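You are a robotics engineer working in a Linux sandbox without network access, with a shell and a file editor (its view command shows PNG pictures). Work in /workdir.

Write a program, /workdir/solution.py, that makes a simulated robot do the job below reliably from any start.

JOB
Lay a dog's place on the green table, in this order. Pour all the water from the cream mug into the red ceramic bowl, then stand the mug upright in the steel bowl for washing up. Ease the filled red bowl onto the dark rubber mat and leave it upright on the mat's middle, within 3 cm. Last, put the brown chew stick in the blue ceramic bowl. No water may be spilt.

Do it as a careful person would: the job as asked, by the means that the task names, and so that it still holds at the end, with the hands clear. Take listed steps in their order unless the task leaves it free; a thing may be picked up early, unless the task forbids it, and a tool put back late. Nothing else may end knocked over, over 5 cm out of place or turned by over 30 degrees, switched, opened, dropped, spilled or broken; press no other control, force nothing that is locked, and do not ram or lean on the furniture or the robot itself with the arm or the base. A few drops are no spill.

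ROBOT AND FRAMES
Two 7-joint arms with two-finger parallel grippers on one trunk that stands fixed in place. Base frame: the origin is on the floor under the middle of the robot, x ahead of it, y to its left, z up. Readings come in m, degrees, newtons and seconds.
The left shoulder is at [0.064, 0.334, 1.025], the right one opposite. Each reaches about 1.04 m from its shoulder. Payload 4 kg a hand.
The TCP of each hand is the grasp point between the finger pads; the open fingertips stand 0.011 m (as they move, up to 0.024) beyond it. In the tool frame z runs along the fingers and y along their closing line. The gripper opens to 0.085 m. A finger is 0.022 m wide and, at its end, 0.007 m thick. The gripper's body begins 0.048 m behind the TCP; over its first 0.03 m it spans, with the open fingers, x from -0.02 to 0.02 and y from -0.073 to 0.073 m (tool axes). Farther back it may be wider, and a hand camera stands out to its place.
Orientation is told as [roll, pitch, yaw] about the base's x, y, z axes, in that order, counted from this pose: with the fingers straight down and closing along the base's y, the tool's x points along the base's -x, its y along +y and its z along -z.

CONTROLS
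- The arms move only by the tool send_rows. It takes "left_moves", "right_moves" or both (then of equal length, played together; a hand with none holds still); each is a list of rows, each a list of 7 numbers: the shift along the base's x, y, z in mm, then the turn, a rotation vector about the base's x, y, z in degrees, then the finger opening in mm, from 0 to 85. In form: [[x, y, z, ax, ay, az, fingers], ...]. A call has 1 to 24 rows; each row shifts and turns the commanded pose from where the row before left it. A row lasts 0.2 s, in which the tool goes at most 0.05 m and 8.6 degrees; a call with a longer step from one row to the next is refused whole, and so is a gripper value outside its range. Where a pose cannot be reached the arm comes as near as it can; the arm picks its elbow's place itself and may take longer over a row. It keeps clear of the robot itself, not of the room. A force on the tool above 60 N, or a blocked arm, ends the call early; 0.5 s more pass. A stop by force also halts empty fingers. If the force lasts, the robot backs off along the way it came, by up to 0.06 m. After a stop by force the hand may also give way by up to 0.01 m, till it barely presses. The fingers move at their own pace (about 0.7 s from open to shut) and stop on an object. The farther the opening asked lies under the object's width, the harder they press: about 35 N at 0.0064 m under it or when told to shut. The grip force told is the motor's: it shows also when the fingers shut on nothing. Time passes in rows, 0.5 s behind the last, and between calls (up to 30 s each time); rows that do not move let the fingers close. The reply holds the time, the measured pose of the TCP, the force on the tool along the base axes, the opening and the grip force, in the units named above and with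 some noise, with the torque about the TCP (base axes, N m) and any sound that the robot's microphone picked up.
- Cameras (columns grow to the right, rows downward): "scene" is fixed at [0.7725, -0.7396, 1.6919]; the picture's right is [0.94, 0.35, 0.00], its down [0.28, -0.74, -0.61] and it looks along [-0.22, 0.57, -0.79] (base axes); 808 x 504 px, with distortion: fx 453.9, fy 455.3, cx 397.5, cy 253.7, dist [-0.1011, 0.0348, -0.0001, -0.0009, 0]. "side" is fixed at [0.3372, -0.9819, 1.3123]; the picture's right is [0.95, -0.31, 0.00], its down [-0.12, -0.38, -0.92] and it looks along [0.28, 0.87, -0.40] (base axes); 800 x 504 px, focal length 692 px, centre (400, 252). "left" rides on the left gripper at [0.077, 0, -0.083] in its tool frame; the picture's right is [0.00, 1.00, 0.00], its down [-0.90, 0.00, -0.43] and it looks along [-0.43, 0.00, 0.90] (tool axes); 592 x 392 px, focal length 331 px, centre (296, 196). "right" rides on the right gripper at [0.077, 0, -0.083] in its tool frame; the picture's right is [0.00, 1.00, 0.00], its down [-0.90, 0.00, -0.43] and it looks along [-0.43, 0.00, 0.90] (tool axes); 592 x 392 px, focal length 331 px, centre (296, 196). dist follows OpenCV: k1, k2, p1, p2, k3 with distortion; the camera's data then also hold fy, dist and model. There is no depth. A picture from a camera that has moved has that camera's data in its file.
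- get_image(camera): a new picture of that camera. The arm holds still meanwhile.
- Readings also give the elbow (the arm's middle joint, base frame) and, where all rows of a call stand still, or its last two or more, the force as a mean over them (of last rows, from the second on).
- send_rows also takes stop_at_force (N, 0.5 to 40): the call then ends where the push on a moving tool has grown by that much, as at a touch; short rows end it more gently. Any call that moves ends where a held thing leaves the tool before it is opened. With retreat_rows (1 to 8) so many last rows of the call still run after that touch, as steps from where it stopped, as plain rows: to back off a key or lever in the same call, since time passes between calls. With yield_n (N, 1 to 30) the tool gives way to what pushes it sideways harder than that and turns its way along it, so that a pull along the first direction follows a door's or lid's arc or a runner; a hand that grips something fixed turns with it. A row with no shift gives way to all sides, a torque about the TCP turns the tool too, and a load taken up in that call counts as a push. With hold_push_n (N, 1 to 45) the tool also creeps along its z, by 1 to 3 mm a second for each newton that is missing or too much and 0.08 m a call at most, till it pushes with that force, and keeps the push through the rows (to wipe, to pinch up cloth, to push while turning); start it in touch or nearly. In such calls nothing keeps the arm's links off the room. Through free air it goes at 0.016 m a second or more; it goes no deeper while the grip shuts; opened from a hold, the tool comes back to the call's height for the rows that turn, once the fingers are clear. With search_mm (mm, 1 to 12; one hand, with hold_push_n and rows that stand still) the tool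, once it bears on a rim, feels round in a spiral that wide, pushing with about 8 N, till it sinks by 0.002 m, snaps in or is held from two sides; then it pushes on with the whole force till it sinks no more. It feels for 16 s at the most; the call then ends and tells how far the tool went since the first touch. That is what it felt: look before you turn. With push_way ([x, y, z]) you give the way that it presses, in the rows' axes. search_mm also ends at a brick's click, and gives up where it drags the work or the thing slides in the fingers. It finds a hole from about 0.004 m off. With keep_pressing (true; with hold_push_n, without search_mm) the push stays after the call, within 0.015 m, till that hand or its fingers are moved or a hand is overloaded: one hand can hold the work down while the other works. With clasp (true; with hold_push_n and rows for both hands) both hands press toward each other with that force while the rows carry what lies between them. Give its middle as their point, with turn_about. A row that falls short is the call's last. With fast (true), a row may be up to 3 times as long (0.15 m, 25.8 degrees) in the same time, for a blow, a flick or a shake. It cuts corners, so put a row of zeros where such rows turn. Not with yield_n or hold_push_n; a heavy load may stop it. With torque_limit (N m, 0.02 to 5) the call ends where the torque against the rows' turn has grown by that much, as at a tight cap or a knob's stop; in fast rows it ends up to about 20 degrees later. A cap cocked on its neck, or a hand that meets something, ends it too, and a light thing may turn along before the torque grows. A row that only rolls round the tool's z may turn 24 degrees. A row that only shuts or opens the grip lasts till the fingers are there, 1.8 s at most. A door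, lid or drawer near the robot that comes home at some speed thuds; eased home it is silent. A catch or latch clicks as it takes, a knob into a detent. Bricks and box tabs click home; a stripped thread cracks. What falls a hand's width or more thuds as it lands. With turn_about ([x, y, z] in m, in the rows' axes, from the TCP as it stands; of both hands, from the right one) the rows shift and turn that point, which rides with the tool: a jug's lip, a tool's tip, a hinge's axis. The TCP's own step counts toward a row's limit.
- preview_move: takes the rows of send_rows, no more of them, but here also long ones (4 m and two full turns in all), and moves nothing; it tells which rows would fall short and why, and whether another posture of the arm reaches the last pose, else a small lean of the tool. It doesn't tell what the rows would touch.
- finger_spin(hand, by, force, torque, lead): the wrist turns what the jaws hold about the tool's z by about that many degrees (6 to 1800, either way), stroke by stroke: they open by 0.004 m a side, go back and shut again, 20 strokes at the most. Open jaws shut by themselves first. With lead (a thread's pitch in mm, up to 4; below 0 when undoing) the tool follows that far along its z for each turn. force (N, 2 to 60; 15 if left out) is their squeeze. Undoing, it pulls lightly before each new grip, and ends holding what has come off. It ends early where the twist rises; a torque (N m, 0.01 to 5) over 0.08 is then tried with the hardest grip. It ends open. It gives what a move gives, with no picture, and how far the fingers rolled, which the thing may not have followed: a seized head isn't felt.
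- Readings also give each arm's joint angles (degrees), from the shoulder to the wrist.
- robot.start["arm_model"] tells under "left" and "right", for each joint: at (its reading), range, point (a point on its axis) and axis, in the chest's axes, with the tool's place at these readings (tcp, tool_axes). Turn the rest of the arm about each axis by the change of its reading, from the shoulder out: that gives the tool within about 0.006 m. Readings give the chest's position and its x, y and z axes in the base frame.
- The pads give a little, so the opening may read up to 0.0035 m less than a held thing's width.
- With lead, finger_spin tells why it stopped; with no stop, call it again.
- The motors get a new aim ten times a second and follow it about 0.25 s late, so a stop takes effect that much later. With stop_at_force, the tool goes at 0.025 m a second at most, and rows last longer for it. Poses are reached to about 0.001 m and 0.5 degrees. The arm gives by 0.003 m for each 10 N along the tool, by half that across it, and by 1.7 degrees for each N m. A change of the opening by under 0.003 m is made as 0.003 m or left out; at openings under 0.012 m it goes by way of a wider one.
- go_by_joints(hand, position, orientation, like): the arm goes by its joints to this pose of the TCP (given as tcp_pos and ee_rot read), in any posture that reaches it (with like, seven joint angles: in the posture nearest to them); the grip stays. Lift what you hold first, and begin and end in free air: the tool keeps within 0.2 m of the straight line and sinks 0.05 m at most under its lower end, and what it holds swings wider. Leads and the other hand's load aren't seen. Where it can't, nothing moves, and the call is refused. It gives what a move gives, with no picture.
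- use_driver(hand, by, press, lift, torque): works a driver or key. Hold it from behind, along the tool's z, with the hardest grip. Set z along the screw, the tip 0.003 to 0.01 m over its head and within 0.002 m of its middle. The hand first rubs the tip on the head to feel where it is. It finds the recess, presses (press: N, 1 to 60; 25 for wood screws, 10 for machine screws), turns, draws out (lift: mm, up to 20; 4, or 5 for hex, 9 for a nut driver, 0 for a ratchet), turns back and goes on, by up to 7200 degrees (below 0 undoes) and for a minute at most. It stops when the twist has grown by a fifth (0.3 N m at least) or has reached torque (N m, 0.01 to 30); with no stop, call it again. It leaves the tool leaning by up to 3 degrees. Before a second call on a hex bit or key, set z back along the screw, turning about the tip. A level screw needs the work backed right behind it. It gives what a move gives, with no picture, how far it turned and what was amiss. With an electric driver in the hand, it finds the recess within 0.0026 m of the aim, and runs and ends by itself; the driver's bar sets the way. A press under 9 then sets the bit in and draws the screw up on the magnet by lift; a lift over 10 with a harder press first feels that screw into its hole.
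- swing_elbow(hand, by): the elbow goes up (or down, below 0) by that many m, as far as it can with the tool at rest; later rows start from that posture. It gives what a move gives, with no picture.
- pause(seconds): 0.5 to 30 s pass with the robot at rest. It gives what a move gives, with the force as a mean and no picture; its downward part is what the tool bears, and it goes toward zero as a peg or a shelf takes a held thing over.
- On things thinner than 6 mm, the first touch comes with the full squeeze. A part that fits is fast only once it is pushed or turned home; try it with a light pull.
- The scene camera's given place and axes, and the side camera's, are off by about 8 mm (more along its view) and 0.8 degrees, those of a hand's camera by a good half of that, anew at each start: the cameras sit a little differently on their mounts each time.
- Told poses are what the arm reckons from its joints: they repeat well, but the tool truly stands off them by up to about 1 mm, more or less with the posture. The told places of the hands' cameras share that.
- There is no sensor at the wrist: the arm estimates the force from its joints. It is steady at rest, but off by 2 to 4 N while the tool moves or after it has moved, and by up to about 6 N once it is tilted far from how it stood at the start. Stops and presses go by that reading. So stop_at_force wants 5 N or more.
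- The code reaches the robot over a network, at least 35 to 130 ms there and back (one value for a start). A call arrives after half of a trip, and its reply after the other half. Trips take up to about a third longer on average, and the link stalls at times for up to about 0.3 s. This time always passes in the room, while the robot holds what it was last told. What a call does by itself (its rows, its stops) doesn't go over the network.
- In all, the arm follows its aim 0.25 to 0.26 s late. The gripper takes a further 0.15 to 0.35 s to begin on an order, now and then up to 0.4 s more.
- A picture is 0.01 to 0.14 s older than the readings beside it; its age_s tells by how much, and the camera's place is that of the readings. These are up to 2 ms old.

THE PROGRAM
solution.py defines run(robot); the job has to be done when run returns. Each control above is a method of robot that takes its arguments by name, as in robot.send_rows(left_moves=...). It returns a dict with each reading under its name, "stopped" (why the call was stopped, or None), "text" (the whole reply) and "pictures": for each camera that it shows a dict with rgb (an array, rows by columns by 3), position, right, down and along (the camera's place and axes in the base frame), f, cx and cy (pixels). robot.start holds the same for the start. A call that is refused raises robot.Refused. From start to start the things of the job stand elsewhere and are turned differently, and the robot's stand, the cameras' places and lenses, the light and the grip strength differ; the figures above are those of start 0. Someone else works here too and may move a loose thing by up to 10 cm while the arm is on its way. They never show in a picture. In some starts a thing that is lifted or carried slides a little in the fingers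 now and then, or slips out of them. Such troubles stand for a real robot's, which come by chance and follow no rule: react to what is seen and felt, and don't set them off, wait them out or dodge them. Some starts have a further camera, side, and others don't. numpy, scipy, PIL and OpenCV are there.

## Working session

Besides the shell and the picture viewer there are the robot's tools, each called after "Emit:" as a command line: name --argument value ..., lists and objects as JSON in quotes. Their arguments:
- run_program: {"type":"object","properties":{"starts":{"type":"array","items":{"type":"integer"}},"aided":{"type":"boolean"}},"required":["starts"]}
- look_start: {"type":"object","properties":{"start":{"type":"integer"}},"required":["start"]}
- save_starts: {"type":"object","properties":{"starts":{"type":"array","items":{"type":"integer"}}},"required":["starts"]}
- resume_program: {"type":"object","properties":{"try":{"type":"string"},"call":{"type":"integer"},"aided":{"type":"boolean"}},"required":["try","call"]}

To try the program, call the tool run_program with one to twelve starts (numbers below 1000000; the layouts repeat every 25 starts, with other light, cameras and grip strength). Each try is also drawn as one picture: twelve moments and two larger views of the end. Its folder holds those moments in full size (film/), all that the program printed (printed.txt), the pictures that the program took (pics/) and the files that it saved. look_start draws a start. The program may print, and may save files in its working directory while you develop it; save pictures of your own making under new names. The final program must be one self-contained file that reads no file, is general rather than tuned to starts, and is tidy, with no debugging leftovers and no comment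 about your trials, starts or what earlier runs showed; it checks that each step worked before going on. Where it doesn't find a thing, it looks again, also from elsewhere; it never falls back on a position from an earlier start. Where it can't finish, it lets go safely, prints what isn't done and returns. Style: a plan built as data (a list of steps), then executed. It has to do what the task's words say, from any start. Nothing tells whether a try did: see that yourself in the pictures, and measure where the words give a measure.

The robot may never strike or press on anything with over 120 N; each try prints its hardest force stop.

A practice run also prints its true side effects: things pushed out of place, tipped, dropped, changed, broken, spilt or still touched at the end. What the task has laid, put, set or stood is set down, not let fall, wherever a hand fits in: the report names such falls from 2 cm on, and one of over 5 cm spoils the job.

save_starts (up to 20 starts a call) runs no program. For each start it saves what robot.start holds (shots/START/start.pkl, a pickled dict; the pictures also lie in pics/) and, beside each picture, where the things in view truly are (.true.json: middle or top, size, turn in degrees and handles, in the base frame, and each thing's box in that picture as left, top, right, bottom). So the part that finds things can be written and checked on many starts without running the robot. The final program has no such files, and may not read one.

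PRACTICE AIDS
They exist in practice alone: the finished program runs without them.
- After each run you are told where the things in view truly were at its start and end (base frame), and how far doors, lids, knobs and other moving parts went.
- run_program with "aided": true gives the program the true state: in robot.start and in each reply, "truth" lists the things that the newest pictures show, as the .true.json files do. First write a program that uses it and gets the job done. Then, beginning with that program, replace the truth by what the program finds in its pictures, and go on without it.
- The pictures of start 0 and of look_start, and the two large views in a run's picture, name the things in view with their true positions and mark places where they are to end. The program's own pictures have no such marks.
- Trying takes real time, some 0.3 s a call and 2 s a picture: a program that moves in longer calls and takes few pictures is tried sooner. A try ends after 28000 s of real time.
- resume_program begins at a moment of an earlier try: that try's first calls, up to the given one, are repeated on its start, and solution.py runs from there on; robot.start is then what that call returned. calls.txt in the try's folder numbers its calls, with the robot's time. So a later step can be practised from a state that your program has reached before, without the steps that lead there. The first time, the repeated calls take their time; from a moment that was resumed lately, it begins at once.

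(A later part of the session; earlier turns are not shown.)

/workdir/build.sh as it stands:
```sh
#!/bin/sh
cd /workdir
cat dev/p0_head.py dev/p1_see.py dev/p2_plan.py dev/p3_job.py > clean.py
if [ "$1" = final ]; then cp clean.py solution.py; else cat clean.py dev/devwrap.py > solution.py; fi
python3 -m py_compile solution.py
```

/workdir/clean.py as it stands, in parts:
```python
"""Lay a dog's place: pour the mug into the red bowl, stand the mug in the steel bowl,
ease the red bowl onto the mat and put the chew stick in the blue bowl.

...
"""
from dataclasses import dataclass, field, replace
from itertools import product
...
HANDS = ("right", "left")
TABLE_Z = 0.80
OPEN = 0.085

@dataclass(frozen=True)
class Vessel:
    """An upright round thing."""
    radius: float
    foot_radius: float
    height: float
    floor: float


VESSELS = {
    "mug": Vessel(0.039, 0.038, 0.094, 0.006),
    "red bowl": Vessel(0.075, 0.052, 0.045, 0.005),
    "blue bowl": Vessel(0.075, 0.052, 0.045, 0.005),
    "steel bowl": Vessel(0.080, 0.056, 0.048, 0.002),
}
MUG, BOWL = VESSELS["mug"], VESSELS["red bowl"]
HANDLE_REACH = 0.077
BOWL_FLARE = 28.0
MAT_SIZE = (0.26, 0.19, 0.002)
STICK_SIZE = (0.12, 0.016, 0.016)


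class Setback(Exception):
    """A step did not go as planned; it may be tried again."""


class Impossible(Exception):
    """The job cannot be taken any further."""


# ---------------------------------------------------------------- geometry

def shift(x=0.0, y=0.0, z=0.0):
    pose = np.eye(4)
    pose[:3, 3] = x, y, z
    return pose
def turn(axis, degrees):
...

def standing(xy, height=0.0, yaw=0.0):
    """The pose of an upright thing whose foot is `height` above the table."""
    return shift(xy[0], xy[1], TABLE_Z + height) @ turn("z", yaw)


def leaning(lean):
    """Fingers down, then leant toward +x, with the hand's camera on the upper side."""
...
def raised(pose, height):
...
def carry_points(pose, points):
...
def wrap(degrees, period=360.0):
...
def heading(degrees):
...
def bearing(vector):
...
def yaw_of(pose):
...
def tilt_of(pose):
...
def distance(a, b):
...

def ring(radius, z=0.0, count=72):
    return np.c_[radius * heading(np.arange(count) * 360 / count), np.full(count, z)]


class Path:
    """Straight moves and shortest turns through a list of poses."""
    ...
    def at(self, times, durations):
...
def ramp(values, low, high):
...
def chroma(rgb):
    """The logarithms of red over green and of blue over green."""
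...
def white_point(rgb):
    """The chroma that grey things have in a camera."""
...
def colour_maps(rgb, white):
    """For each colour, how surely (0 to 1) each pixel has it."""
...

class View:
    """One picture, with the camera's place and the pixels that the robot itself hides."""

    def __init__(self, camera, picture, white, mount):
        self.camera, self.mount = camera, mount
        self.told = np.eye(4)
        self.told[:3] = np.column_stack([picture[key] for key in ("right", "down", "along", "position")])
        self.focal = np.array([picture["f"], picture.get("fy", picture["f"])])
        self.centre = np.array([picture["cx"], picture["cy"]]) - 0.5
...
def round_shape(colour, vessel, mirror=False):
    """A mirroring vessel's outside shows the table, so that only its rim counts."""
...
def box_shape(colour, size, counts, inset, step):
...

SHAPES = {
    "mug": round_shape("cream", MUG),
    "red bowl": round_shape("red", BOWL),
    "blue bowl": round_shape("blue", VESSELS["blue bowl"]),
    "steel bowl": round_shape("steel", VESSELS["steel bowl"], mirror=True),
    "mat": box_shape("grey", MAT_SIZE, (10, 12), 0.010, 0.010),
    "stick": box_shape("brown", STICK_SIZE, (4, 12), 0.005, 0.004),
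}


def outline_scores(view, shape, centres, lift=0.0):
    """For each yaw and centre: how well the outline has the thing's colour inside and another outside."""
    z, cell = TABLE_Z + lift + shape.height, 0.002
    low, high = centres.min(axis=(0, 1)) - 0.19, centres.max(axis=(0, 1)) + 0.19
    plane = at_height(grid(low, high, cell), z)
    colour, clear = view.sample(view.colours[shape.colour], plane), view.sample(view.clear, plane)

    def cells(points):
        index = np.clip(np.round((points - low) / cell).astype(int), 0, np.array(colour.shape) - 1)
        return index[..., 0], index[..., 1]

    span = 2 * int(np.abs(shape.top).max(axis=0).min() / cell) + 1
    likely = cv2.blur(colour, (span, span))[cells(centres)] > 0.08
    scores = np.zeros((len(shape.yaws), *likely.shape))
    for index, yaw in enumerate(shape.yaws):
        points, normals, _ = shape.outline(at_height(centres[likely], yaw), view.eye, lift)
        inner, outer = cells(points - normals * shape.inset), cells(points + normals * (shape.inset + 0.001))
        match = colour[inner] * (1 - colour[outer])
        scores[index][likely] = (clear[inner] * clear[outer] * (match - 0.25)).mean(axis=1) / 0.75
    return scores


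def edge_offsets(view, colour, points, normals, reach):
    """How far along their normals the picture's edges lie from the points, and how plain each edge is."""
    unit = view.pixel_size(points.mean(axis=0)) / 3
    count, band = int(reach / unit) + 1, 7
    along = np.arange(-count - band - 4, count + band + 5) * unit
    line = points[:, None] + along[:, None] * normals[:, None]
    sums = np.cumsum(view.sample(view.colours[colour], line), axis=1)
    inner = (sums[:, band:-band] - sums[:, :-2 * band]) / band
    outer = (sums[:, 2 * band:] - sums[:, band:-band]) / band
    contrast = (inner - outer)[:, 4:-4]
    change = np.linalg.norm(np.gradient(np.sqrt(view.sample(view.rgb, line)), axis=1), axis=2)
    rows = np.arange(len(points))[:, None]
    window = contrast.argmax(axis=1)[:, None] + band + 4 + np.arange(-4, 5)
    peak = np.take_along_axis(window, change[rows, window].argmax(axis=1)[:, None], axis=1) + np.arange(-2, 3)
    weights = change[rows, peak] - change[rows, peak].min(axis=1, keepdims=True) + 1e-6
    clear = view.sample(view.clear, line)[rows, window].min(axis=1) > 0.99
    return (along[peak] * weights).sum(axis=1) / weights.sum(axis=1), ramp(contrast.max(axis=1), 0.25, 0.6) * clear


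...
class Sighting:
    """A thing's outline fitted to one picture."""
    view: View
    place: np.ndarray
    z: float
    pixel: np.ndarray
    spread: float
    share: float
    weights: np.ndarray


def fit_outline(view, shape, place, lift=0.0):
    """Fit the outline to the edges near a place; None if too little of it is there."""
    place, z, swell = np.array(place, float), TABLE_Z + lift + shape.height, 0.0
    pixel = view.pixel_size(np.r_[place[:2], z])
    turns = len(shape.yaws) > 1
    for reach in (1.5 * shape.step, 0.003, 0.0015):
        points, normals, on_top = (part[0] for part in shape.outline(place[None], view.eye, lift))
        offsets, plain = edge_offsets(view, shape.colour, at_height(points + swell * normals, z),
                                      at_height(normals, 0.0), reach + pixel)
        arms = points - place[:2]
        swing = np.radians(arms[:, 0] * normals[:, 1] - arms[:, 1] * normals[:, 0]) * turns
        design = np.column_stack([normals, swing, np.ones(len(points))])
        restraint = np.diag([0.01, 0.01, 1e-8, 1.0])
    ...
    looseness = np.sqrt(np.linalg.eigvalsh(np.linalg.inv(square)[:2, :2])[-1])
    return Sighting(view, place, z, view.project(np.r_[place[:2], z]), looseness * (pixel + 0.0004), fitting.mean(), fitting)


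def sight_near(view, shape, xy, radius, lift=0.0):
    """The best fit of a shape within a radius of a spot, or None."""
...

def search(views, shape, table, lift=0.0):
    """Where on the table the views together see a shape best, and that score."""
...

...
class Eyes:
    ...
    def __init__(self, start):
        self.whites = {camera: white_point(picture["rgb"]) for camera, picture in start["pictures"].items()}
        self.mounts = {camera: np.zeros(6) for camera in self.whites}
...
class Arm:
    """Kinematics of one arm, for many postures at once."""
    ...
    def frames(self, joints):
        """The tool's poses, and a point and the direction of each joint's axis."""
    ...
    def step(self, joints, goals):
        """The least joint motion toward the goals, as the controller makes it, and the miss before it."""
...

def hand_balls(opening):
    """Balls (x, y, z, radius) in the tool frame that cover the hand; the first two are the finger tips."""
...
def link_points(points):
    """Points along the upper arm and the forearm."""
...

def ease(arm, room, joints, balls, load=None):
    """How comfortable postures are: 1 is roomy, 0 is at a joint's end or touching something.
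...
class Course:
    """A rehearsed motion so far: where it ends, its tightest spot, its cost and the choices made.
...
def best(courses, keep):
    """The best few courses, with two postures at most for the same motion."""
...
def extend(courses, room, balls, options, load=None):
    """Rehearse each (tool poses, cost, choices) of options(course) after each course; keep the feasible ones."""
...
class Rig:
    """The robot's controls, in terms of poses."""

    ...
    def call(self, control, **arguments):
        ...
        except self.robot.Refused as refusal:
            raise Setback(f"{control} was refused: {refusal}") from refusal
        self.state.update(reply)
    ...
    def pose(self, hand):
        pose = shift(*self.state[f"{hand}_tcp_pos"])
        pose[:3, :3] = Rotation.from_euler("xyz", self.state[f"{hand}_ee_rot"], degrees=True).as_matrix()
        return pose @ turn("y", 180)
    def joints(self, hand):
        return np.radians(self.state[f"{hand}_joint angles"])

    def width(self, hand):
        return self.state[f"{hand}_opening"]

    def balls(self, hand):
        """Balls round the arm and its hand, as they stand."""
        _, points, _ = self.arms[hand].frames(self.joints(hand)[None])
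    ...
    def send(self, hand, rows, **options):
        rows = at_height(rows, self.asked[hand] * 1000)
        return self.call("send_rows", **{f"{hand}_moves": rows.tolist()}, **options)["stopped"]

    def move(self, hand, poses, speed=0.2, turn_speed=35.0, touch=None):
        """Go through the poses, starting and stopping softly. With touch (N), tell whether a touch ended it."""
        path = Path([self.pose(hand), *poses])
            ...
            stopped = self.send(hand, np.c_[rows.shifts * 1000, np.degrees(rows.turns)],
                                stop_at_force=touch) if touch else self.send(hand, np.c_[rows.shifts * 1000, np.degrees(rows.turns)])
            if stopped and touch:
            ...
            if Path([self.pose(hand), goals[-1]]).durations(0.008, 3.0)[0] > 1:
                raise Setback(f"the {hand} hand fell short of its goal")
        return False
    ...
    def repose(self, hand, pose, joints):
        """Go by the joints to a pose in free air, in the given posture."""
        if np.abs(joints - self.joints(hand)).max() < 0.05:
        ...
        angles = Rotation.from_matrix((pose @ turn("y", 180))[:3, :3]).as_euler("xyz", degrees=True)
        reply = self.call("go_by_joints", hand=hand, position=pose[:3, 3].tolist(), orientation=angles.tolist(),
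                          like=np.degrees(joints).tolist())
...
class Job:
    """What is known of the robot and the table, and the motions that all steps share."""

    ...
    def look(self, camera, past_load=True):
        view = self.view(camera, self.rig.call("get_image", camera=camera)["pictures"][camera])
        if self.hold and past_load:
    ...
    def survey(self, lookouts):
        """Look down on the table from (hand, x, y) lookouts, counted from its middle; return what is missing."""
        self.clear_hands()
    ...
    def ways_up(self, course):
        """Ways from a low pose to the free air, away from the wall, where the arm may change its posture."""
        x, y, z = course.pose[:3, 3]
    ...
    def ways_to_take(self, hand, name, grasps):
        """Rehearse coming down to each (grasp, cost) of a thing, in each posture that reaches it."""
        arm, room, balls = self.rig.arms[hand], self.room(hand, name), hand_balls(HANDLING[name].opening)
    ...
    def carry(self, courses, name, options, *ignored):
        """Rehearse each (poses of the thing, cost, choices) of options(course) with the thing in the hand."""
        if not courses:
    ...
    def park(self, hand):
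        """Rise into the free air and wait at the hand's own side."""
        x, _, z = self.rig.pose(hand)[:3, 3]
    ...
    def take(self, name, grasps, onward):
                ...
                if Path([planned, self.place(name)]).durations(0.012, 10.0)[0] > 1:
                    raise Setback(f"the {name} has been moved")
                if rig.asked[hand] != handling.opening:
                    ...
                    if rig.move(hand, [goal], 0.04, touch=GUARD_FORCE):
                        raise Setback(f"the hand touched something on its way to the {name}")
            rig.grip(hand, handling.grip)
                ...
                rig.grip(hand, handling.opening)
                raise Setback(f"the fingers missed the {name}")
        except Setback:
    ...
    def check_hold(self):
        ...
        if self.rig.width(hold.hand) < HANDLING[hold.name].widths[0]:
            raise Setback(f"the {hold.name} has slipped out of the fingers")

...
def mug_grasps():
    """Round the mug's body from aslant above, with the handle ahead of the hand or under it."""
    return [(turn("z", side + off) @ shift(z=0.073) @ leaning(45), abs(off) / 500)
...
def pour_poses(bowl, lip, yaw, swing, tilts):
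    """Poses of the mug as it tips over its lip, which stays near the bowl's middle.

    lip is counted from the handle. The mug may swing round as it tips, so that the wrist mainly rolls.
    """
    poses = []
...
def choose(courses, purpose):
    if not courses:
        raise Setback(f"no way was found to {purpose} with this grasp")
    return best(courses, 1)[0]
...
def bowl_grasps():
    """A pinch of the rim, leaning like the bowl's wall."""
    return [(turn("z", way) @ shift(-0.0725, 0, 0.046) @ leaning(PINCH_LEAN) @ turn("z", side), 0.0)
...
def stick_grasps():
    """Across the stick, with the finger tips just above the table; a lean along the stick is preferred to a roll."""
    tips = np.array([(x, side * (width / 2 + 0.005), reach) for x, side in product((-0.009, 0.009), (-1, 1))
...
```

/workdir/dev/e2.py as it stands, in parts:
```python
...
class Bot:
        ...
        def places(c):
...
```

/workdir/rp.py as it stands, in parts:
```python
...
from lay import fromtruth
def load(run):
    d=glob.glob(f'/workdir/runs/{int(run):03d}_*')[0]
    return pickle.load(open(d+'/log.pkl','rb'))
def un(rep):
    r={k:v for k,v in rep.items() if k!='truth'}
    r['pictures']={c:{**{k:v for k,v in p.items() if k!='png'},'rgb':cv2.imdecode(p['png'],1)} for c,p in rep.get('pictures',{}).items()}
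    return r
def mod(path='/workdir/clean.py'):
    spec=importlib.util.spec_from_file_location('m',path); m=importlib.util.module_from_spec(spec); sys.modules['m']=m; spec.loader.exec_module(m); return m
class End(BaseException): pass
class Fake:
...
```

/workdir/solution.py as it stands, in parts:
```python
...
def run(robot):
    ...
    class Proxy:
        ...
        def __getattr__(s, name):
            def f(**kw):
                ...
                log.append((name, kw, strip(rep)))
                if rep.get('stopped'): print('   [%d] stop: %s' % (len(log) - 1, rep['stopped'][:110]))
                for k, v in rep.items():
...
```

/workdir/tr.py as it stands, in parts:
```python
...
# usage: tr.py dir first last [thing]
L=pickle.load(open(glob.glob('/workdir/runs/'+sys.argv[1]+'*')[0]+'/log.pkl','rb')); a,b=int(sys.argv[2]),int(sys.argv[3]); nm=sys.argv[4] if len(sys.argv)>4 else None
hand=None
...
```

View /workdir/v/a.png

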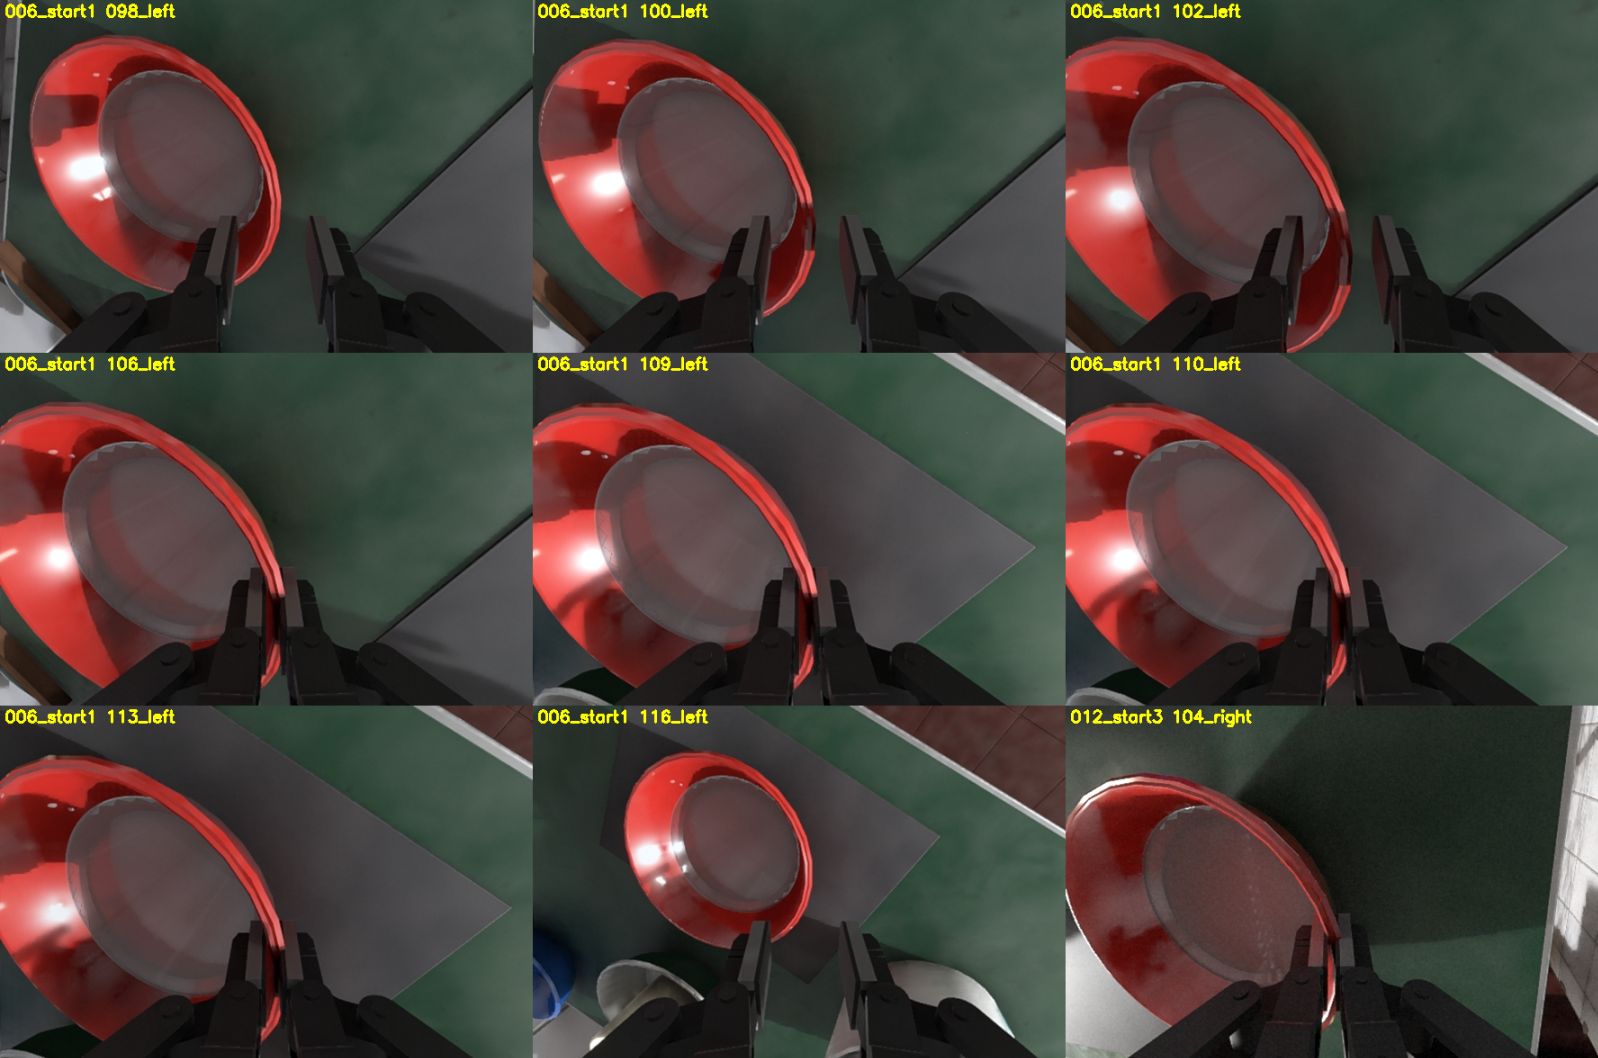

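```bash
cd /workdir; mkdir -p old; cp -r dev old/dev1; cp clean.py old/clean1.py
python3 - <<'EOF'
p='dev/p0_head.py'; s=open(p).read()
s=s.replace('''HANDLE_REACH = 0.077
BOWL_FLARE = 28.0
MAT_SIZE = (0.26, 0.19, 0.002)
STICK_SIZE = (0.12, 0.016, 0.016)
''','''HANDLE_REACH = 0.077
MAT_SIZE = (0.26, 0.19, 0.002)
STICK_SIZE = (0.12, 0.016, 0.016)


@dataclass(frozen=True)
class Home:
    """Where a thing belongs: on what, how near to its middle it rests on it, and how high above the table."""
    support: str
    reach: float
    lift: float


HOMES = {
    "mug": Home("steel bowl", 0.04, 0.004),
    "red bowl": Home("mat", 0.08, MAT_SIZE[2]),
    "stick": Home("blue bowl", 0.05, 0.016),
}
''')
s=s.replace('''class Impossible(Exception):''','''class Moved(Setback):
    """A thing has been moved, so that the motion has to be planned anew."""


class Impossible(Exception):''')
s=s.replace('''def standing(xy''','''def nudge(values):
    """The pose given by a shift and a rotation vector (radians)."""
    pose = shift(*values[:3])
    pose[:3, :3] = cv2.Rodrigues(np.array(values[3:6]))[0]
    return pose


def standing(xy''')
s=s.replace('''def ring(radius''','''def differ(a, b, length, angle):
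    """Whether two poses lie more than a length or an angle apart."""
    return Path([a, b]).durations(length, angle)[0] > 1


def at_height(xy, z):
    """Points with one more coordinate."""
    return np.concatenate([xy, np.full(xy.shape[:-1] + (1,), z)], axis=-1)


def grid(low, high, step):
    return np.stack(np.meshgrid(*(np.arange(a, b, step) for a, b in zip(low, high)), indexing="ij"), axis=-1)


def ring(radius''')
s=s.replace("from dataclasses import dataclass","from collections import Counter\nfrom dataclasses import dataclass")
open(p,'w').write(s)

p='dev/p1_see.py'; s=open(p).read()
a=s.index('class View:'); b=s.index('@dataclass(frozen=True)\nclass Shape')
s=s[:a]+'''class Camera:
    """A camera as it stood for one picture. mount is how it sits off its told place, and is learnt as we go."""

    def __init__(self, name, picture, mount):
        self.name, self.mount = name, mount
        self.told = np.eye(4)
        self.told[:3] = np.column_stack([picture[key] for key in ("right", "down", "along", "position")])
        self.focal = np.array([picture["f"], picture.get("fy", picture["f"])])
        self.centre = np.array([picture["cx"], picture["cy"]]) - 0.5
        self.distortion = np.asarray(picture.get("dist", np.zeros(5)), float)

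    def pose(self, mount=None):
        return self.told @ nudge(self.mount if mount is None else mount)

    @property
    def eye(self):
        return self.pose()[:3, 3]

    def project(self, points, mount=None):
        pose = self.pose(mount)
        local = (points - pose[:3, 3]) @ pose[:3, :3]
        flat = np.clip(local[..., :2] / np.maximum(local[..., 2:], 1e-3), -2, 2)
        if self.distortion.any():
            k1, k2, p1, p2, k3 = self.distortion
            x, y = flat[..., 0], flat[..., 1]
            r2 = x * x + y * y
            scale = np.maximum(1 + r2 * (k1 + r2 * (k2 + r2 * k3)), 0.7)
            flat = np.stack([x * scale + 2 * p1 * x * y + p2 * (r2 + 2 * x * x),
                             y * scale + p1 * (r2 + 2 * y * y) + 2 * p2 * x * y], axis=-1)
        return self.centre + self.focal * flat

    def pixel_size(self, point):
        return distance(point, self.eye) / self.focal[0]


class View:
    """One picture, its colours, and the pixels that are clear of the robot and its load."""

    def __init__(self, camera, rgb, white):
        self.camera, self.white = camera, white
        self.rgb = cv2.GaussianBlur(rgb.astype(np.float32), (0, 0), 0.8)
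        self.colours = colour_maps(self.rgb, white)
        self.clear = np.ones(self.rgb.shape[:2], np.float32)

    def without(self, points):
        """The clear pixels, less what the hull of the points covers."""
        hull = cv2.convexHull(np.round(self.camera.project(points)).astype(np.int32))
        return cv2.fillConvexPoly(self.clear.copy(), hull, 0)

    def hide(self, balls):
        """Mark what balls (x, y, z, radius) cover as not seen."""
        eye, along = self.camera.eye, self.camera.pose()[:3, 2]
        for *centre, radius in balls:
            if (centre - eye) @ along > radius:
                across = np.linalg.svd((centre - eye)[None])[2][1:]
                self.clear = self.without(centre + ring(radius, count=16)[:, :2] @ across)

    def sample(self, image, points):
        """The image's values at a two-dimensional array of points in the room."""
        pixels = self.camera.project(points).astype(np.float32)
        return cv2.remap(image, pixels[..., 0], pixels[..., 1], cv2.INTER_LINEAR)


'''+s[b:]
s=s.replace('view.eye','view.camera.eye').replace('view.pixel_size','view.camera.pixel_size')
s=s.replace('''    view: View
    place: np.ndarray
    z: float
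    pixel: np.ndarray
    spread: float
    share: float
    weights: np.ndarray
''','''    camera: Camera
    place: np.ndarray
    z: float
    spread: float
    share: float

    def __post_init__(self):
        middle = np.r_[self.place[:2], self.z]
        self.pixel = self.camera.project(middle)
        self.weight = self.camera.pixel_size(middle) / np.hypot(self.spread, 0.0004)
''')
s=s.replace("return Sighting(view, place, z, view.project(np.r_[place[:2], z]), looseness * (pixel + 0.0004), fitting.mean(), fitting)","return Sighting(view.camera, place, z, looseness * (pixel + 0.0004), fitting.mean())")
a=s.index('def search(views')
s=s[:a]+'''def sight_rim(view, place, radius, lift):
    """The mug's rim within a radius of a place, or None. It is told from its mirror image by being lighter."""
    z = TABLE_Z + lift + MUG.height
    centres = at_height(grid(place[:2] - radius, place[:2] + radius, 0.001), z).reshape(-1, 1, 3)
    inner, outer = (centres + ring(MUG.radius + offset) for offset in (-0.002, 0.002))
    light = np.log(view.rgb[..., 1] + 4)
    lighter = ramp(view.sample(light, inner) - view.sample(light, outer), 0.0, 0.3)
    shares = (lighter * view.sample(view.colours["cream"] * view.clear, inner) * view.sample(view.clear, outer)).mean(axis=1)
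    middle = centres[shares > 0.95 * shares.max(), 0].mean(axis=0) if shares.max() > 0.5 else None
    return None if middle is None else Sighting(view.camera, np.r_[middle[:2], place[2]], z,
                                                0.001 + view.camera.pixel_size(middle), shares.max())


def search(views, shape, table):
    """Where on the table the views together see a shape best, or None."""
    centres = grid(table[0] - 0.01, table[1] + 0.01, shape.step)
    slack = np.ones((2 * int(0.012 / shape.step) + 1,) * 2, np.uint8)
    total = sum(cv2.blur(cv2.dilate(outline_scores(view, shape, centres).max(axis=0), slack), (3, 3)) for view in views)
    return centres[np.unravel_index(total.argmax(), total.shape)] if total.max() > 0.7 else None


def handle_direction(views, xy):
    """The way the mug's handle points, from where cream stands out beside the mug's body."""
    arc = np.radians(np.linspace(-50, 50, 9))
    profile = np.c_[MUG.radius + 0.033 * np.cos(arc), 0.052 + 0.033 * np.sin(arc)]
    yaws = np.arange(0.0, 360, 3)
    points = np.concatenate([xy + profile[:, :1] * heading(yaws)[:, None],
                             np.tile(TABLE_Z + profile[:, 1:], (len(yaws), 1, 1))], axis=2)
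    aside = at_height(0.015 * heading(yaws + 90), 0.0)[:, None]
    total = np.zeros(len(yaws))
    for view in views:
        clear, cream = view.without(carry_points(standing(xy), SHAPES["mug"].hull(0.002))), view.colours["cream"]
        flanks = (view.sample(cream * clear, points + aside) + view.sample(cream * clear, points - aside)) / 2
        total += (view.sample(clear, points) * (view.sample(cream, points) - 0.3 - 0.5 * flanks)).mean(axis=1)
    return yaws[sum(np.roll(total, step) for step in range(-2, 3)).argmax()]


def fit_grasp(view, shape, tool, grasp):
    """The tool's pose in the frame of the thing that it holds, as its own camera shows it; None if that is not plain.

    The thing slides and pivots mainly in the plane of the finger pads.
    """
    top, normals, eye = at_height(shape.top, shape.height), at_height(shape.normals, 0.0), view.camera.eye
    doubt = np.array([0.006, 0.0015, 0.006, 0.03, 0.10, 0.03, 0.0007])
    to_thing, slide = np.linalg.inv(grasp), np.zeros(7)

    def outline(values):
        return carry_points(tool @ nudge(values) @ to_thing, top + values[6] * normals)

    for reach in (0.018, 0.005, 0.002):
        axes = (tool @ nudge(slide) @ to_thing)[:3, :3]
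        points, outward = outline(slide), normals @ axes.T
        offsets, plain = edge_offsets(view, shape.colour, points, outward, reach)
        planes = np.cross(points + offsets[:, None] * outward - eye, np.cross(axes[:, 2], outward))
        planes /= np.linalg.norm(planes, axis=1, keepdims=True)

        def gaps(values):
            return ((outline(values) - eye) * planes).sum(axis=1)

        def misses(values):
            scaled = gaps(values) / (reach / 4)
            return np.r_[plain * scaled / np.sqrt(1 + scaled ** 2) * reach / 0.002, values / doubt]

        slide = least_squares(misses, slide, x_scale=doubt, max_nfev=30).x
    fitting = (plain > 0.5) & (np.abs(gaps(slide)) < 0.001)
    visible = view.sample(view.clear, points[None])[0] > 0.99
    return grasp @ np.linalg.inv(nudge(slide)) if fitting.sum() > max(9, 0.55 * visible.sum()) else None


def mug_shows_water(view, mug):
    """Whether the bottom of the mug at this pose looks grey, as under water, rather than brownish."""
    bottom = carry_points(mug, np.array([ring(radius, MUG.floor, 24) for radius in (0.006, 0.012, 0.018)]))
    red, blue = chroma(np.median(view.sample(view.rgb, bottom), axis=(0, 1))) - view.white
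    return red - blue < 0.17


def table_outline(views):
    """The green top's near right and far left corners, or None."""
    cell = 0.005
    centres = grid((0.1, -0.9), (1.4, 1.0), cell)
    plane = at_height(centres, TABLE_Z)
    green = np.max([view.sample(view.colours["green"] * view.clear, plane) for view in views], axis=0)
    mask = cv2.morphologyEx((cv2.blur(green, (3, 3)) > 0.6).astype(np.uint8), cv2.MORPH_OPEN, np.ones((7, 7), np.uint8))
    count, labels, stats, _ = cv2.connectedComponentsWithStats(mask)
    if count < 2 or stats[1:, cv2.CC_STAT_AREA].max() * cell ** 2 < 0.05:
        return None
    top = labels == 1 + stats[1:, cv2.CC_STAT_AREA].argmax()
    rows, columns = (np.flatnonzero(top.sum(axis=axis) * cell > 0.12) for axis in (1, 0))
    if not len(rows) or not len(columns):
        return None
    return np.array([centres[rows[0], columns[0]] - 0.008, centres[rows[-1], columns[-1]] + 0.008])


class Clutter:
    """Whatever else stands on the table: the part of it that no view shows bare and no known thing explains."""
    CELL, OVERHANG, TOP = 0.005, 0.022, TABLE_Z + 0.18

    def __init__(self, table, views=(), hulls=()):
        self.corner = table[0] + 0.02
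        plane = at_height(grid(self.corner, table[1] - 0.02, self.CELL), TABLE_Z)
        covered, bare = np.zeros((2, *plane.shape[:2]), np.uint8)
        for view in views:
            seen = view.sample(np.min([view.clear, *map(view.without, hulls)], axis=0), plane) > 0.9
            green = cv2.blur(view.sample(view.colours["green"], plane), (3, 3)) > 0.5
            covered, bare = covered | (seen & ~green), bare | (seen & green)
        for hull in hulls:
            cv2.fillConvexPoly(bare, cv2.convexHull(((hull[:, :2] - self.corner) / self.CELL)[:, ::-1].astype(np.int32)), 1)
        mask = cv2.morphologyEx(covered & (1 - bare), cv2.MORPH_OPEN, cv2.getStructuringElement(cv2.MORPH_ELLIPSE, (11, 11)),
                                borderValue=0)
        self.gaps = np.minimum(cv2.distanceTransform(1 - mask, cv2.DIST_L2, 5) * self.CELL, 1.0)

    def beside(self, xy):
        """How far spots lie from it."""
        cells = (xy - self.corner) / self.CELL
        index = np.clip(np.round(cells), 0, np.array(self.gaps.shape) - 1).astype(int)
        outside = np.linalg.norm(cells - index, axis=-1) * self.CELL
        return np.hypot(self.gaps[index[..., 0], index[..., 1]], outside) - self.OVERHANG


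class Eyes:
    """Keeps track of where the things are, and learns from them how each camera sits on its mount.

    A place is (x, y, yaw). A stay is the list of sightings of a thing while it has not moved.
    Until the table is seen, the space in front of the robot stands in for it.
    """

    def __init__(self, start):
        self.whites = {camera: white_point(picture["rgb"]) for camera, picture in start["pictures"].items()}
        self.mounts = {camera: np.zeros(6) for camera in self.whites}
        self.fixed_cameras = [camera for camera in self.whites if camera not in HANDS]
        self.places, self.stays, self.past_stays = {}, {}, []
        self.table = np.array([(0.25, -0.6), (0.9, 0.6)])
        self.clutter = Clutter(self.table)

    def view(self, camera, picture):
        return View(Camera(camera, picture, self.mounts[camera]), picture["rgb"], self.whites[camera])

    def lift(self, name, xy):
        """How high above the table a thing rests at a spot."""
        home = HOMES.get(name)
        at_home = home and home.support in self.places and distance(xy[:2], self.places[home.support][:2]) < home.reach
        return home.lift if at_home else 0.0

    def pose(self, name):
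        place = self.places[name]
        return standing(place, self.lift(name, place), place[2])

    def sight(self, name, views, place, radius):
        """The sightings of a thing within a radius of a place."""
        lift = self.lift(name, place)
        sightings = [sight_rim(view, place, min(radius, 0.03), lift) if name == "mug" and lift
                     else sight_near(view, SHAPES[name], place[:2], radius, lift) for view in views]
        return [seen for seen in sightings if seen]

    def forget(self, name):
        """End the stay of a thing that has left its place."""
        if len(self.stays.get(name, ())) > 1:
            self.past_stays.append(self.stays[name])
        self.stays[name] = []

    def note(self, name, sightings):
        """Take in new sightings of a thing; they replace older ones from the same viewpoints."""
        surest = min(sightings, key=lambda seen: seen.spread)
        if name not in self.places or distance(surest.place[:2], self.places[name][:2]) > 0.003 + 3 * surest.spread:
            self.forget(name)
            self.places[name] = np.r_[surest.place[:2], self.places.get(name, surest.place)[2]]
        if name not in VESSELS and (surest.share > 0.6 or not self.stays[name]):
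            self.places[name][2] += wrap(surest.place[2] - self.places[name][2], 180)
        for seen in sightings:
            self.stays[name] = [old for old in self.stays[name] if distance(old.camera.eye, seen.camera.eye) > 0.005] + [seen]

    def calibrate(self):
        """Fit the cameras' mounts and the things' places to all sightings together."""
        names = [name for name, stay in self.stays.items() if stay]
        stays = [self.stays[name] for name in names] + self.past_stays[:8]
        if not stays:
            return
        doubt = np.array([[0.004] * 3 + [0.008] * 3 if camera in HANDS else [0.010] * 3 + [0.014] * 3
                          for camera in self.mounts])
        by_camera = {}
        for index, stay in enumerate(stays):
            for seen in stay:
                by_camera.setdefault(seen.camera, []).append((index, seen.z, *seen.pixel, seen.weight))
        by_camera = {camera: np.array(rows) for camera, rows in by_camera.items()}

        def split(values):
            return dict(zip(self.mounts, values[:doubt.size].reshape(-1, 6))), values[doubt.size:].reshape(-1, 2)

        def misses(values):
            mounts, spots = split(values)
            parts = [values[:doubt.size] / doubt.ravel()]
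            for camera, rows in by_camera.items():
                pixels = camera.project(np.c_[spots[rows[:, 0].astype(int)], rows[:, 1]], mounts[camera.name])
                parts.append(np.arcsinh((pixels - rows[:, 2:4]) * rows[:, 4:]).ravel())
            return np.concatenate(parts)

        guess = np.r_[np.ravel(list(self.mounts.values())),
                      np.ravel([np.median([seen.place[:2] for seen in stay], axis=0) for stay in stays])]
        mounts, spots = split(least_squares(misses, guess, x_scale=0.005, ftol=1e-4, max_nfev=40).x)
        for camera, mount in mounts.items():
            self.mounts[camera][:] = mount
        for name, spot in zip(names, spots):
            self.places[name][:2] = spot

    def locate(self, name, views):
        """Sightings of a thing: where it last was, else anywhere on the table, else where it belongs."""
        if name in self.places:
            sightings = self.sight(name, views, self.places[name], 0.012)
            if sum(seen.share for seen in sightings) > 0.7:
                return sightings
        support = self.places.get(HOMES[name].support) if name in HOMES else None
        for spot in (search(views, SHAPES[name], self.table), support):
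            if spot is not None and (sightings := self.sight(name, views, np.r_[spot[:2], 0.0], 0.03)):
                return sightings
        return []

    def see_table(self, views):
        outline = table_outline(views)
        self.table = self.table if outline is None else outline

    def survey(self, views):
        """Find the table and everything on it; return the names of the things that were not found."""
        self.see_table(views)
        missing = []
        for name in SHAPES:
            if sightings := self.locate(name, views):
                self.note(name, sightings)
            else:
                missing.append(name)
                self.forget(name)
                self.places.pop(name, None)
        self.calibrate()
        if "mug" in self.places and not self.lift("mug", self.places["mug"]):
            self.places["mug"][2] = handle_direction(views, self.places["mug"][:2])
        hulls = [carry_points(self.pose(name), SHAPES[name].hull(0.008)) for name in self.places]
        self.clutter = Clutter(self.table, views, hulls)
        return missing

    def follow(self, name, view):
        """Find a thing again near its place; tell whether the view shows it."""
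        for radius, share in ((0.012, 0.25), (0.13, 0.45)):
            sightings = self.sight(name, [view], self.places[name], radius)
            if sightings and sightings[0].share >= share:
                self.note(name, sightings)
                self.calibrate()
                return True
        return False
'''
a=s.index('SHAPES = {'); b=s.index('def outline_scores')
s=s[:a]+'''SHAPES = {
    "steel bowl": round_shape("steel", VESSELS["steel bowl"], mirror=True),
    "blue bowl": round_shape("blue", VESSELS["blue bowl"]),
    "mat": box_shape("grey", MAT_SIZE, (10, 12), 0.010, 0.010),
    "red bowl": round_shape("red", BOWL),
    "mug": round_shape("cream", MUG),
    "stick": box_shape("brown", STICK_SIZE, (4, 12), 0.005, 0.004),
}


'''+s[b:]
open(p,'w').write(s)

p='dev/p2_plan.py'; s=open(p).read()
a=s.index('@dataclass\nclass Room'); b=s.index('def ease(')
s=s[:a]+'''@dataclass
class Room:
    """What an arm has to keep clear of. Tubes stand upright: (x, y, inner radius, outer radius, top)."""
    table: np.ndarray
    clutter: Clutter
    tubes: list
    robot_balls: np.ndarray

    def clearance(self, centres, radii):
        """The gaps of balls to the things on the table, and to what may stand or hang beyond its far and side edges."""
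        (_, right), (far, left) = self.table
        x, y, z = np.moveaxis(centres, -1, 0)
        sides = [(far + 0.015 - x, 0.0), (far - 0.11 - x, 1.18 - z), (np.minimum(y - right, left - y) + 0.07, z - 0.94),
                 (self.clutter.beside(centres[..., :2]), z - Clutter.TOP)]
        for tube_x, tube_y, inner, outer, top in self.tubes:
            away = np.hypot(x - tube_x, y - tube_y)
            sides.append((np.maximum(away - outer, inner - away), z - top))
        return np.min([np.hypot(np.maximum(beside, 0), np.maximum(above, 0)) for beside, above in sides], axis=0) - radii

    def free_floor(self, xy):
        """How much bare table there is round spots."""
        gaps = [(xy - self.table[0]).min(axis=-1), (self.table[1] - xy).min(axis=-1), self.clutter.beside(xy)]
        return np.min(gaps + [np.linalg.norm(xy - tube[:2], axis=-1) - tube[3] for tube in self.tubes], axis=0)


'''+s[b:]
open(p,'w').write(s)
EOF
cat > dev/p3_job.py <<'EOF'


# ---------------------------------------------------------------- the robot

class Rig:
    """The robot's controls, in terms of poses."""
    ROW_TIME = 0.2

    def __init__(self, robot):
        self.robot, self.state = robot, dict(robot.start)
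        self.arms = {hand: Arm(robot.start, hand) for hand in HANDS}
        self.asked = dict.fromkeys(HANDS, OPEN)

    def call(self, control, **arguments):
        try:
            reply = getattr(self.robot, control)(**arguments)
        except self.robot.Refused as refusal:
            raise Setback(f"{control} was refused: {refusal}") from refusal
        self.state.update(reply)
        return reply

    def pose(self, hand):
        pose = shift(*self.state[f"{hand}_tcp_pos"])
        pose[:3, :3] = Rotation.from_euler("xyz", self.state[f"{hand}_ee_rot"], degrees=True).as_matrix()
        return pose @ turn("y", 180)

    def joints(self, hand):
        return np.radians(self.state[f"{hand}_joint angles"])

    def width(self, hand):
        return self.state[f"{hand}_opening"]

    def balls(self, hand):
        """Balls round the arm and its hand, as they stand."""
        _, points, _ = self.arms[hand].frames(self.joints(hand)[None])
        balls = hand_balls(self.width(hand))
        links = np.r_[link_points(points)[0], [[*points[0, 0, :2], z] for z in (0.8, 0.9)]]
        return np.r_[np.c_[carry_points(self.pose(hand), balls[:, :3]), balls[:, 3]], at_height(links, 0.06)]

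    def send(self, hand, rows, touch=None):
        arguments = {f"{hand}_moves": at_height(rows, self.asked[hand] * 1000).tolist()}
        if touch:
            arguments["stop_at_force"] = touch
        return self.call("send_rows", **arguments)["stopped"]

    def move(self, hand, poses, speed=0.2, turn_speed=35.0, touch=None):
        """Go through the poses, starting and stopping softly. With touch (N), tell whether a touch ended it."""
        path = Path([self.pose(hand), *poses])
        durations = path.durations(speed * self.ROW_TIME, turn_speed * self.ROW_TIME)
        calls = int(np.ceil(durations.sum() / 21))
        share = durations.sum() / calls
        count = int(np.ceil(share)) + 3
        pace = np.minimum(4, np.minimum(np.arange(1, count + 1), np.arange(count, 0, -1)))
        for call in range(calls):
            goals = path.at((call + np.cumsum(pace) / pace.sum()) * share, durations)
            rows = Path([self.pose(hand), *goals])
            stopped = self.send(hand, np.c_[rows.shifts * 1000, np.degrees(rows.turns)], touch)
            if stopped and touch:
                return True
            if stopped:
                raise Setback(stopped)
            if differ(self.pose(hand), goals[-1], 0.008, 3.0):
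                raise Setback(f"the {hand} hand fell short of its goal")
        return False

    def grip(self, hand, opening):
        if opening != self.asked[hand]:
            self.asked[hand] = opening
            self.send(hand, np.zeros((1, 6)))

    def repose(self, hand, pose, joints):
        """Go by the joints to a pose in free air, in the given posture."""
        if np.abs(joints - self.joints(hand)).max() < 0.05:
            return
        angles = Rotation.from_matrix((pose @ turn("y", 180))[:3, :3]).as_euler("xyz", degrees=True)
        reply = self.call("go_by_joints", hand=hand, position=pose[:3, 3].tolist(), orientation=angles.tolist(),
                          like=np.degrees(joints).tolist())
        if reply["stopped"]:
            raise Setback(reply["stopped"])


# ---------------------------------------------------------------- handling things

@dataclass(frozen=True)
class Handling:
    """How a thing is taken and carried."""
    opening: float      # of the fingers on their way to the thing
    grip: float         # the opening asked for in the grip
    widths: tuple       # the least and the most that the opening reads in a good grip
    slack: tuple        # the slide and the pivot in the fingers that call for a new grip
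    speed: float
    turn_speed: float
    balls: np.ndarray


HANDLING = {
    "mug": Handling(OPEN, 0.0, (0.072, 0.083), (0.012, 18.0), 0.09, 22.0,
                    at_height(np.r_[ring(0.034, 0.005, 12), ring(0.034, 0.089, 12)], 0.005)),
    "red bowl": Handling(0.030, 0.0, (0.002, 0.012), (0.009, 12.0), 0.05, 12.0,
                         at_height(np.r_[ring(0.070, 0.040, 24), ring(0.047, 0.005, 16)], 0.005)),
    # The stick is brittle, so the fingers do not shut on it with their full force.
    "stick": Handling(0.032, 0.011, (0.0125, 0.024), (0.020, 25.0), 0.12, 30.0,
                      np.array([(x, 0, 0.008, 0.008) for x in np.linspace(-0.052, 0.052, 7)])),
}
STANDOFF = 0.10         # from a grasp back along the fingers
JUST_CLEAR = 0.012      # height of a thing that is carried low
OVER_BOWLS = 0.063      # height of a thing that is carried over the bowls
GUARD_FORCE, TOUCH_FORCE = 8.0, 6.0
LEG_TIME = 3.0          # seconds of carrying between two looks at the load


@dataclass
class Hold:
    """A thing in a hand, with the tool's pose in the thing's frame: as it was taken, and now."""
    name: str
    hand: str
    first_grasp: np.ndarray
    grasp: np.ndarray


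def other(hand):
    return HANDS[1 - HANDS.index(hand)]


def choose(courses, purpose):
    if not courses:
        raise Setback(f"no way was found to {purpose}")
    return best(courses, 1)[0]


def level(pose, height):
    """The upright pose over the same spot, at a height above the table."""
    return standing(pose[:2, 3], height, yaw_of(pose))


class Job:
    """What is known of the robot and the table, and the motions that all steps share."""

    def __init__(self, robot):
        self.rig, self.eyes = Rig(robot), Eyes(robot.start)
        self.hold = None
        self.surveyed = self.poured = False
        self.set_down = set()
        self.eyes.see_table([self.view(camera, picture) for camera, picture in robot.start["pictures"].items()])

    # Looking

    def view(self, camera, picture):
        view = self.eyes.view(camera, picture)
        for hand in HANDS:
            view.hide(self.rig.balls(hand))
        return view

    def look(self, camera):
        return self.view(camera, self.rig.call("get_image", camera=camera)["pictures"][camera])

    def watch(self, name, planned, view):
        """Tell whether the view, or else a fixed camera, shows a thing; it must be near its planned pose."""
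        for camera in (None, *self.eyes.fixed_cameras):
            view = self.look(camera) if camera else view
            if self.hold:
                view.clear = view.without(carry_points(self.held_pose(), SHAPES[self.hold.name].hull(0.004)))
            if self.eyes.follow(name, view):
                if differ(planned, self.eyes.pose(name), 0.010, 10.0):
                    raise Moved(f"the {name} has been moved")
                return True
        return False

    def survey(self, lookouts):
        """Look down on the table from (hand, x, y) lookouts, counted from its middle; return what is missing."""
        views = [self.look(camera) for camera in self.eyes.fixed_cameras]
        for hand, ahead, aside in lookouts:
            x, y = self.eyes.table.mean(axis=0) + [ahead, aside]
            self.go_to(hand, shift(x, y, 1.19) @ leaning(25))
            views.append(self.look(hand))
            self.park(hand)
        return self.eyes.survey(views)

    # Rehearsing

    def room(self, hand, ignored=None):
        tubes = []
        for name in sorted(set(self.eyes.places) - {ignored, "mat", self.hold and self.hold.name}):
            pose = self.eyes.pose(name)
            if name == "stick":
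                parts = [(x, -1.0, 0.011) for x in np.linspace(-0.052, 0.052, 7)]
            elif name == "mug":
                parts = [(0.0, -1.0, MUG.radius), (HANDLE_REACH - 0.012, -1.0, 0.014)]
            else:
                parts = [(0.0, VESSELS[name].radius - 0.018, VESSELS[name].radius)]
            tubes += [(*(pose @ [x, 0, 0, 1])[:2], inner, outer, pose[2, 3] + SHAPES[name].height)
                      for x, inner, outer in parts]
        mast = [(0.0, 0.0, z, 0.06) for z in np.arange(0.8, 1.8, 0.1)]
        return Room(self.eyes.table, self.eyes.clutter, tubes, np.r_[mast, self.rig.balls(other(hand))])

    def here(self, hand):
        grasp = self.hold.grasp if self.hold else np.eye(4)
        return [Course(self.rig.arms[hand], self.rig.joints(hand), self.rig.pose(hand), grasp)]

    def ways_up(self, course):
        """Ways from a low pose to the free air, away from the wall, where the arm may change its posture."""
        x, _, z = course.pose[:3, 3]
        back = min(0.0, self.eyes.table[1, 0] - 0.30 - x)
        for height, outward in product((1.09, 1.16), (0.0, 0.08)):
            away = course.pose[:2, 3] - course.arm.shoulder[:2]
            aside = outward * away / np.linalg.norm(away) if back == 0 else (back, 0.0)
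            rise = max(height - z, 0.0)
            poses = [raised(course.pose, min(rise, 0.06)), shift(*aside, rise) @ course.pose]
            yield poses, outward / 4, {"way up": poses}

    def ways_to_take(self, hand, name, grasps):
        """Rehearse coming down to each (grasp, cost) of a thing, in each posture that reaches it."""
        arm, thing = self.rig.arms[hand], self.eyes.pose(name)
        grasps = [(grasp, cost) for grasp, cost in grasps if distance((thing @ grasp @ WRIST)[:3], arm.shoulder) < 0.73]
        grasps = sorted(grasps, key=lambda option: option[1])[:60]
        entries = [thing @ grasp @ shift(z=-STANDOFF) for grasp, _ in grasps]
        courses = [Course(arm, joints, entry, grasp, cost=cost, choices={"entry": (entry, joints)})
                   for (grasp, cost), entry, postures in zip(grasps, entries, arm.postures(entries) if entries else [])
                   for joints in postures]
        entered = {}
        for course in sorted(extend(courses, self.room(hand), hand_balls(OPEN), self.ways_up), key=lambda c: c.ease - c.cost):
            entry, joints = course["entry"]
            entered[joints.tobytes()] = replace(course, pose=entry, joints=joints,
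                                                choices={**course.choices, "posture": course.joints})
        return extend(list(entered.values()), self.room(hand, name), hand_balls(HANDLING[name].opening),
                      lambda course: [([thing @ course.grasp], 0.0, {})])

    def carry(self, courses, name, options):
        """Rehearse each (poses of the thing, cost, choices) of options(course) with the thing in the hand."""
        def tool_options(course):
            return [([pose @ course.grasp for pose in poses], cost, choices) for poses, cost, choices in options(course)]

        handling = HANDLING[name]
        return courses and extend(courses, self.room(courses[0].arm.hand, name), hand_balls(np.mean(handling.widths)),
                                  tool_options, handling.balls)

    def leave(self, courses, name, lift):
        """Rehearse lowering the thing until it rests `lift` above the table, and drawing back from it."""
        def options(course):
            goal = level(course.thing, lift) @ course.grasp
            return [([goal, goal @ shift(z=-STANDOFF)], 0.0, {})]

        return courses and extend(best(courses, 60), self.room(courses[0].arm.hand, name),
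                                  hand_balls(HANDLING[name].opening), options)

    # Moving the empty hands

    def go_to(self, hand, pose):
        joints = np.radians([[0, 15, 0, 80, 0, 70, 0]])
        for _ in range(30):
            joints, _ = self.rig.arms[hand].step(joints, pose[None])
        self.rig.repose(hand, pose, joints[0])

    def park(self, hand):
        """Rise into the free air and wait at the hand's own side."""
        x, _, z = self.rig.pose(hand)[:3, 3]
        if z < 1.08 or x > self.eyes.table[1, 0] - 0.28:
            here = self.here(hand)
            ways = best(extend(here, self.room(hand), hand_balls(self.rig.width(hand)), self.ways_up), 1)
            self.rig.move(hand, ways[0]["way up"] if ways else next(self.ways_up(here[0]))[0], 0.15)
        self.go_to(hand, shift(0.30, 1.55 * self.rig.arms[hand].shoulder[1], 1.22) @ leaning(10))
        self.rig.grip(hand, OPEN)

    def clear_hands(self):
        """Put down what is held and take both hands out of the way."""
        if self.hold:
            self.put_down()
        for hand in sorted(HANDS, key=lambda hand: self.rig.pose(hand)[2, 3]):
            self.park(hand)

    # Taking, carrying and setting down

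    def take(self, name, grasps, onward):
        """Take a thing, unless it is held, with the hand, grasp and posture that suit onward(courses) best."""
        if self.hold:
            return
        courses = [course for hand in HANDS for course in onward(best(self.ways_to_take(hand, name, grasps), 40))]
        course = choose(courses, f"take the {name} to where it belongs")
        rig, hand, handling, planned = self.rig, course.arm.hand, HANDLING[name], self.eyes.pose(name)
        self.set_down.discard(name)
        rig.repose(hand, course["way up"][-1], course["posture"])
        rig.move(hand, [course["way up"][0], course["entry"][0]])
        try:
            rig.grip(hand, handling.opening)
            self.watch(name, planned, self.look(hand))
            for standoff in (0.065, 0.04, 0.02, 0.0):
                if rig.move(hand, [self.eyes.pose(name) @ course.grasp @ shift(z=-standoff)], 0.04, touch=GUARD_FORCE):
                    raise Setback(f"the hand touched something on its way to the {name}")
                if not self.watch(name, planned, self.look(hand)) and not self.eyes.lift(name, planned[:2, 3]):
                    raise Setback(f"no camera shows the {name} before the hand")
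            rig.grip(hand, handling.grip)
            if not handling.widths[0] < rig.width(hand) < handling.widths[1]:
                rig.grip(hand, handling.opening)
                raise Setback(f"the fingers missed the {name}")
        except Setback:
            rig.move(hand, [course["entry"][0]], 0.06)
            raise
        grasp = np.linalg.inv(self.eyes.pose(name)) @ rig.pose(hand)
        self.hold = Hold(name, hand, grasp, grasp)
        self.eyes.forget(name)
        self.bring([raised(self.held_pose(), JUST_CLEAR)], speed=0.015)

    def held_pose(self):
        return self.rig.pose(self.hold.hand) @ np.linalg.inv(self.hold.grasp)

    def still_held(self):
        return self.rig.width(self.hold.hand) > HANDLING[self.hold.name].widths[0]

    def look_at_load(self):
        """See that the thing is still in the fingers, and how it lies in them."""
        hold = self.hold
        if not self.still_held():
            raise Setback(f"the {hold.name} has slipped out of the fingers")
        view = self.look(hold.hand)
        grasp = fit_grasp(view, SHAPES[hold.name], self.rig.pose(hold.hand), hold.grasp)
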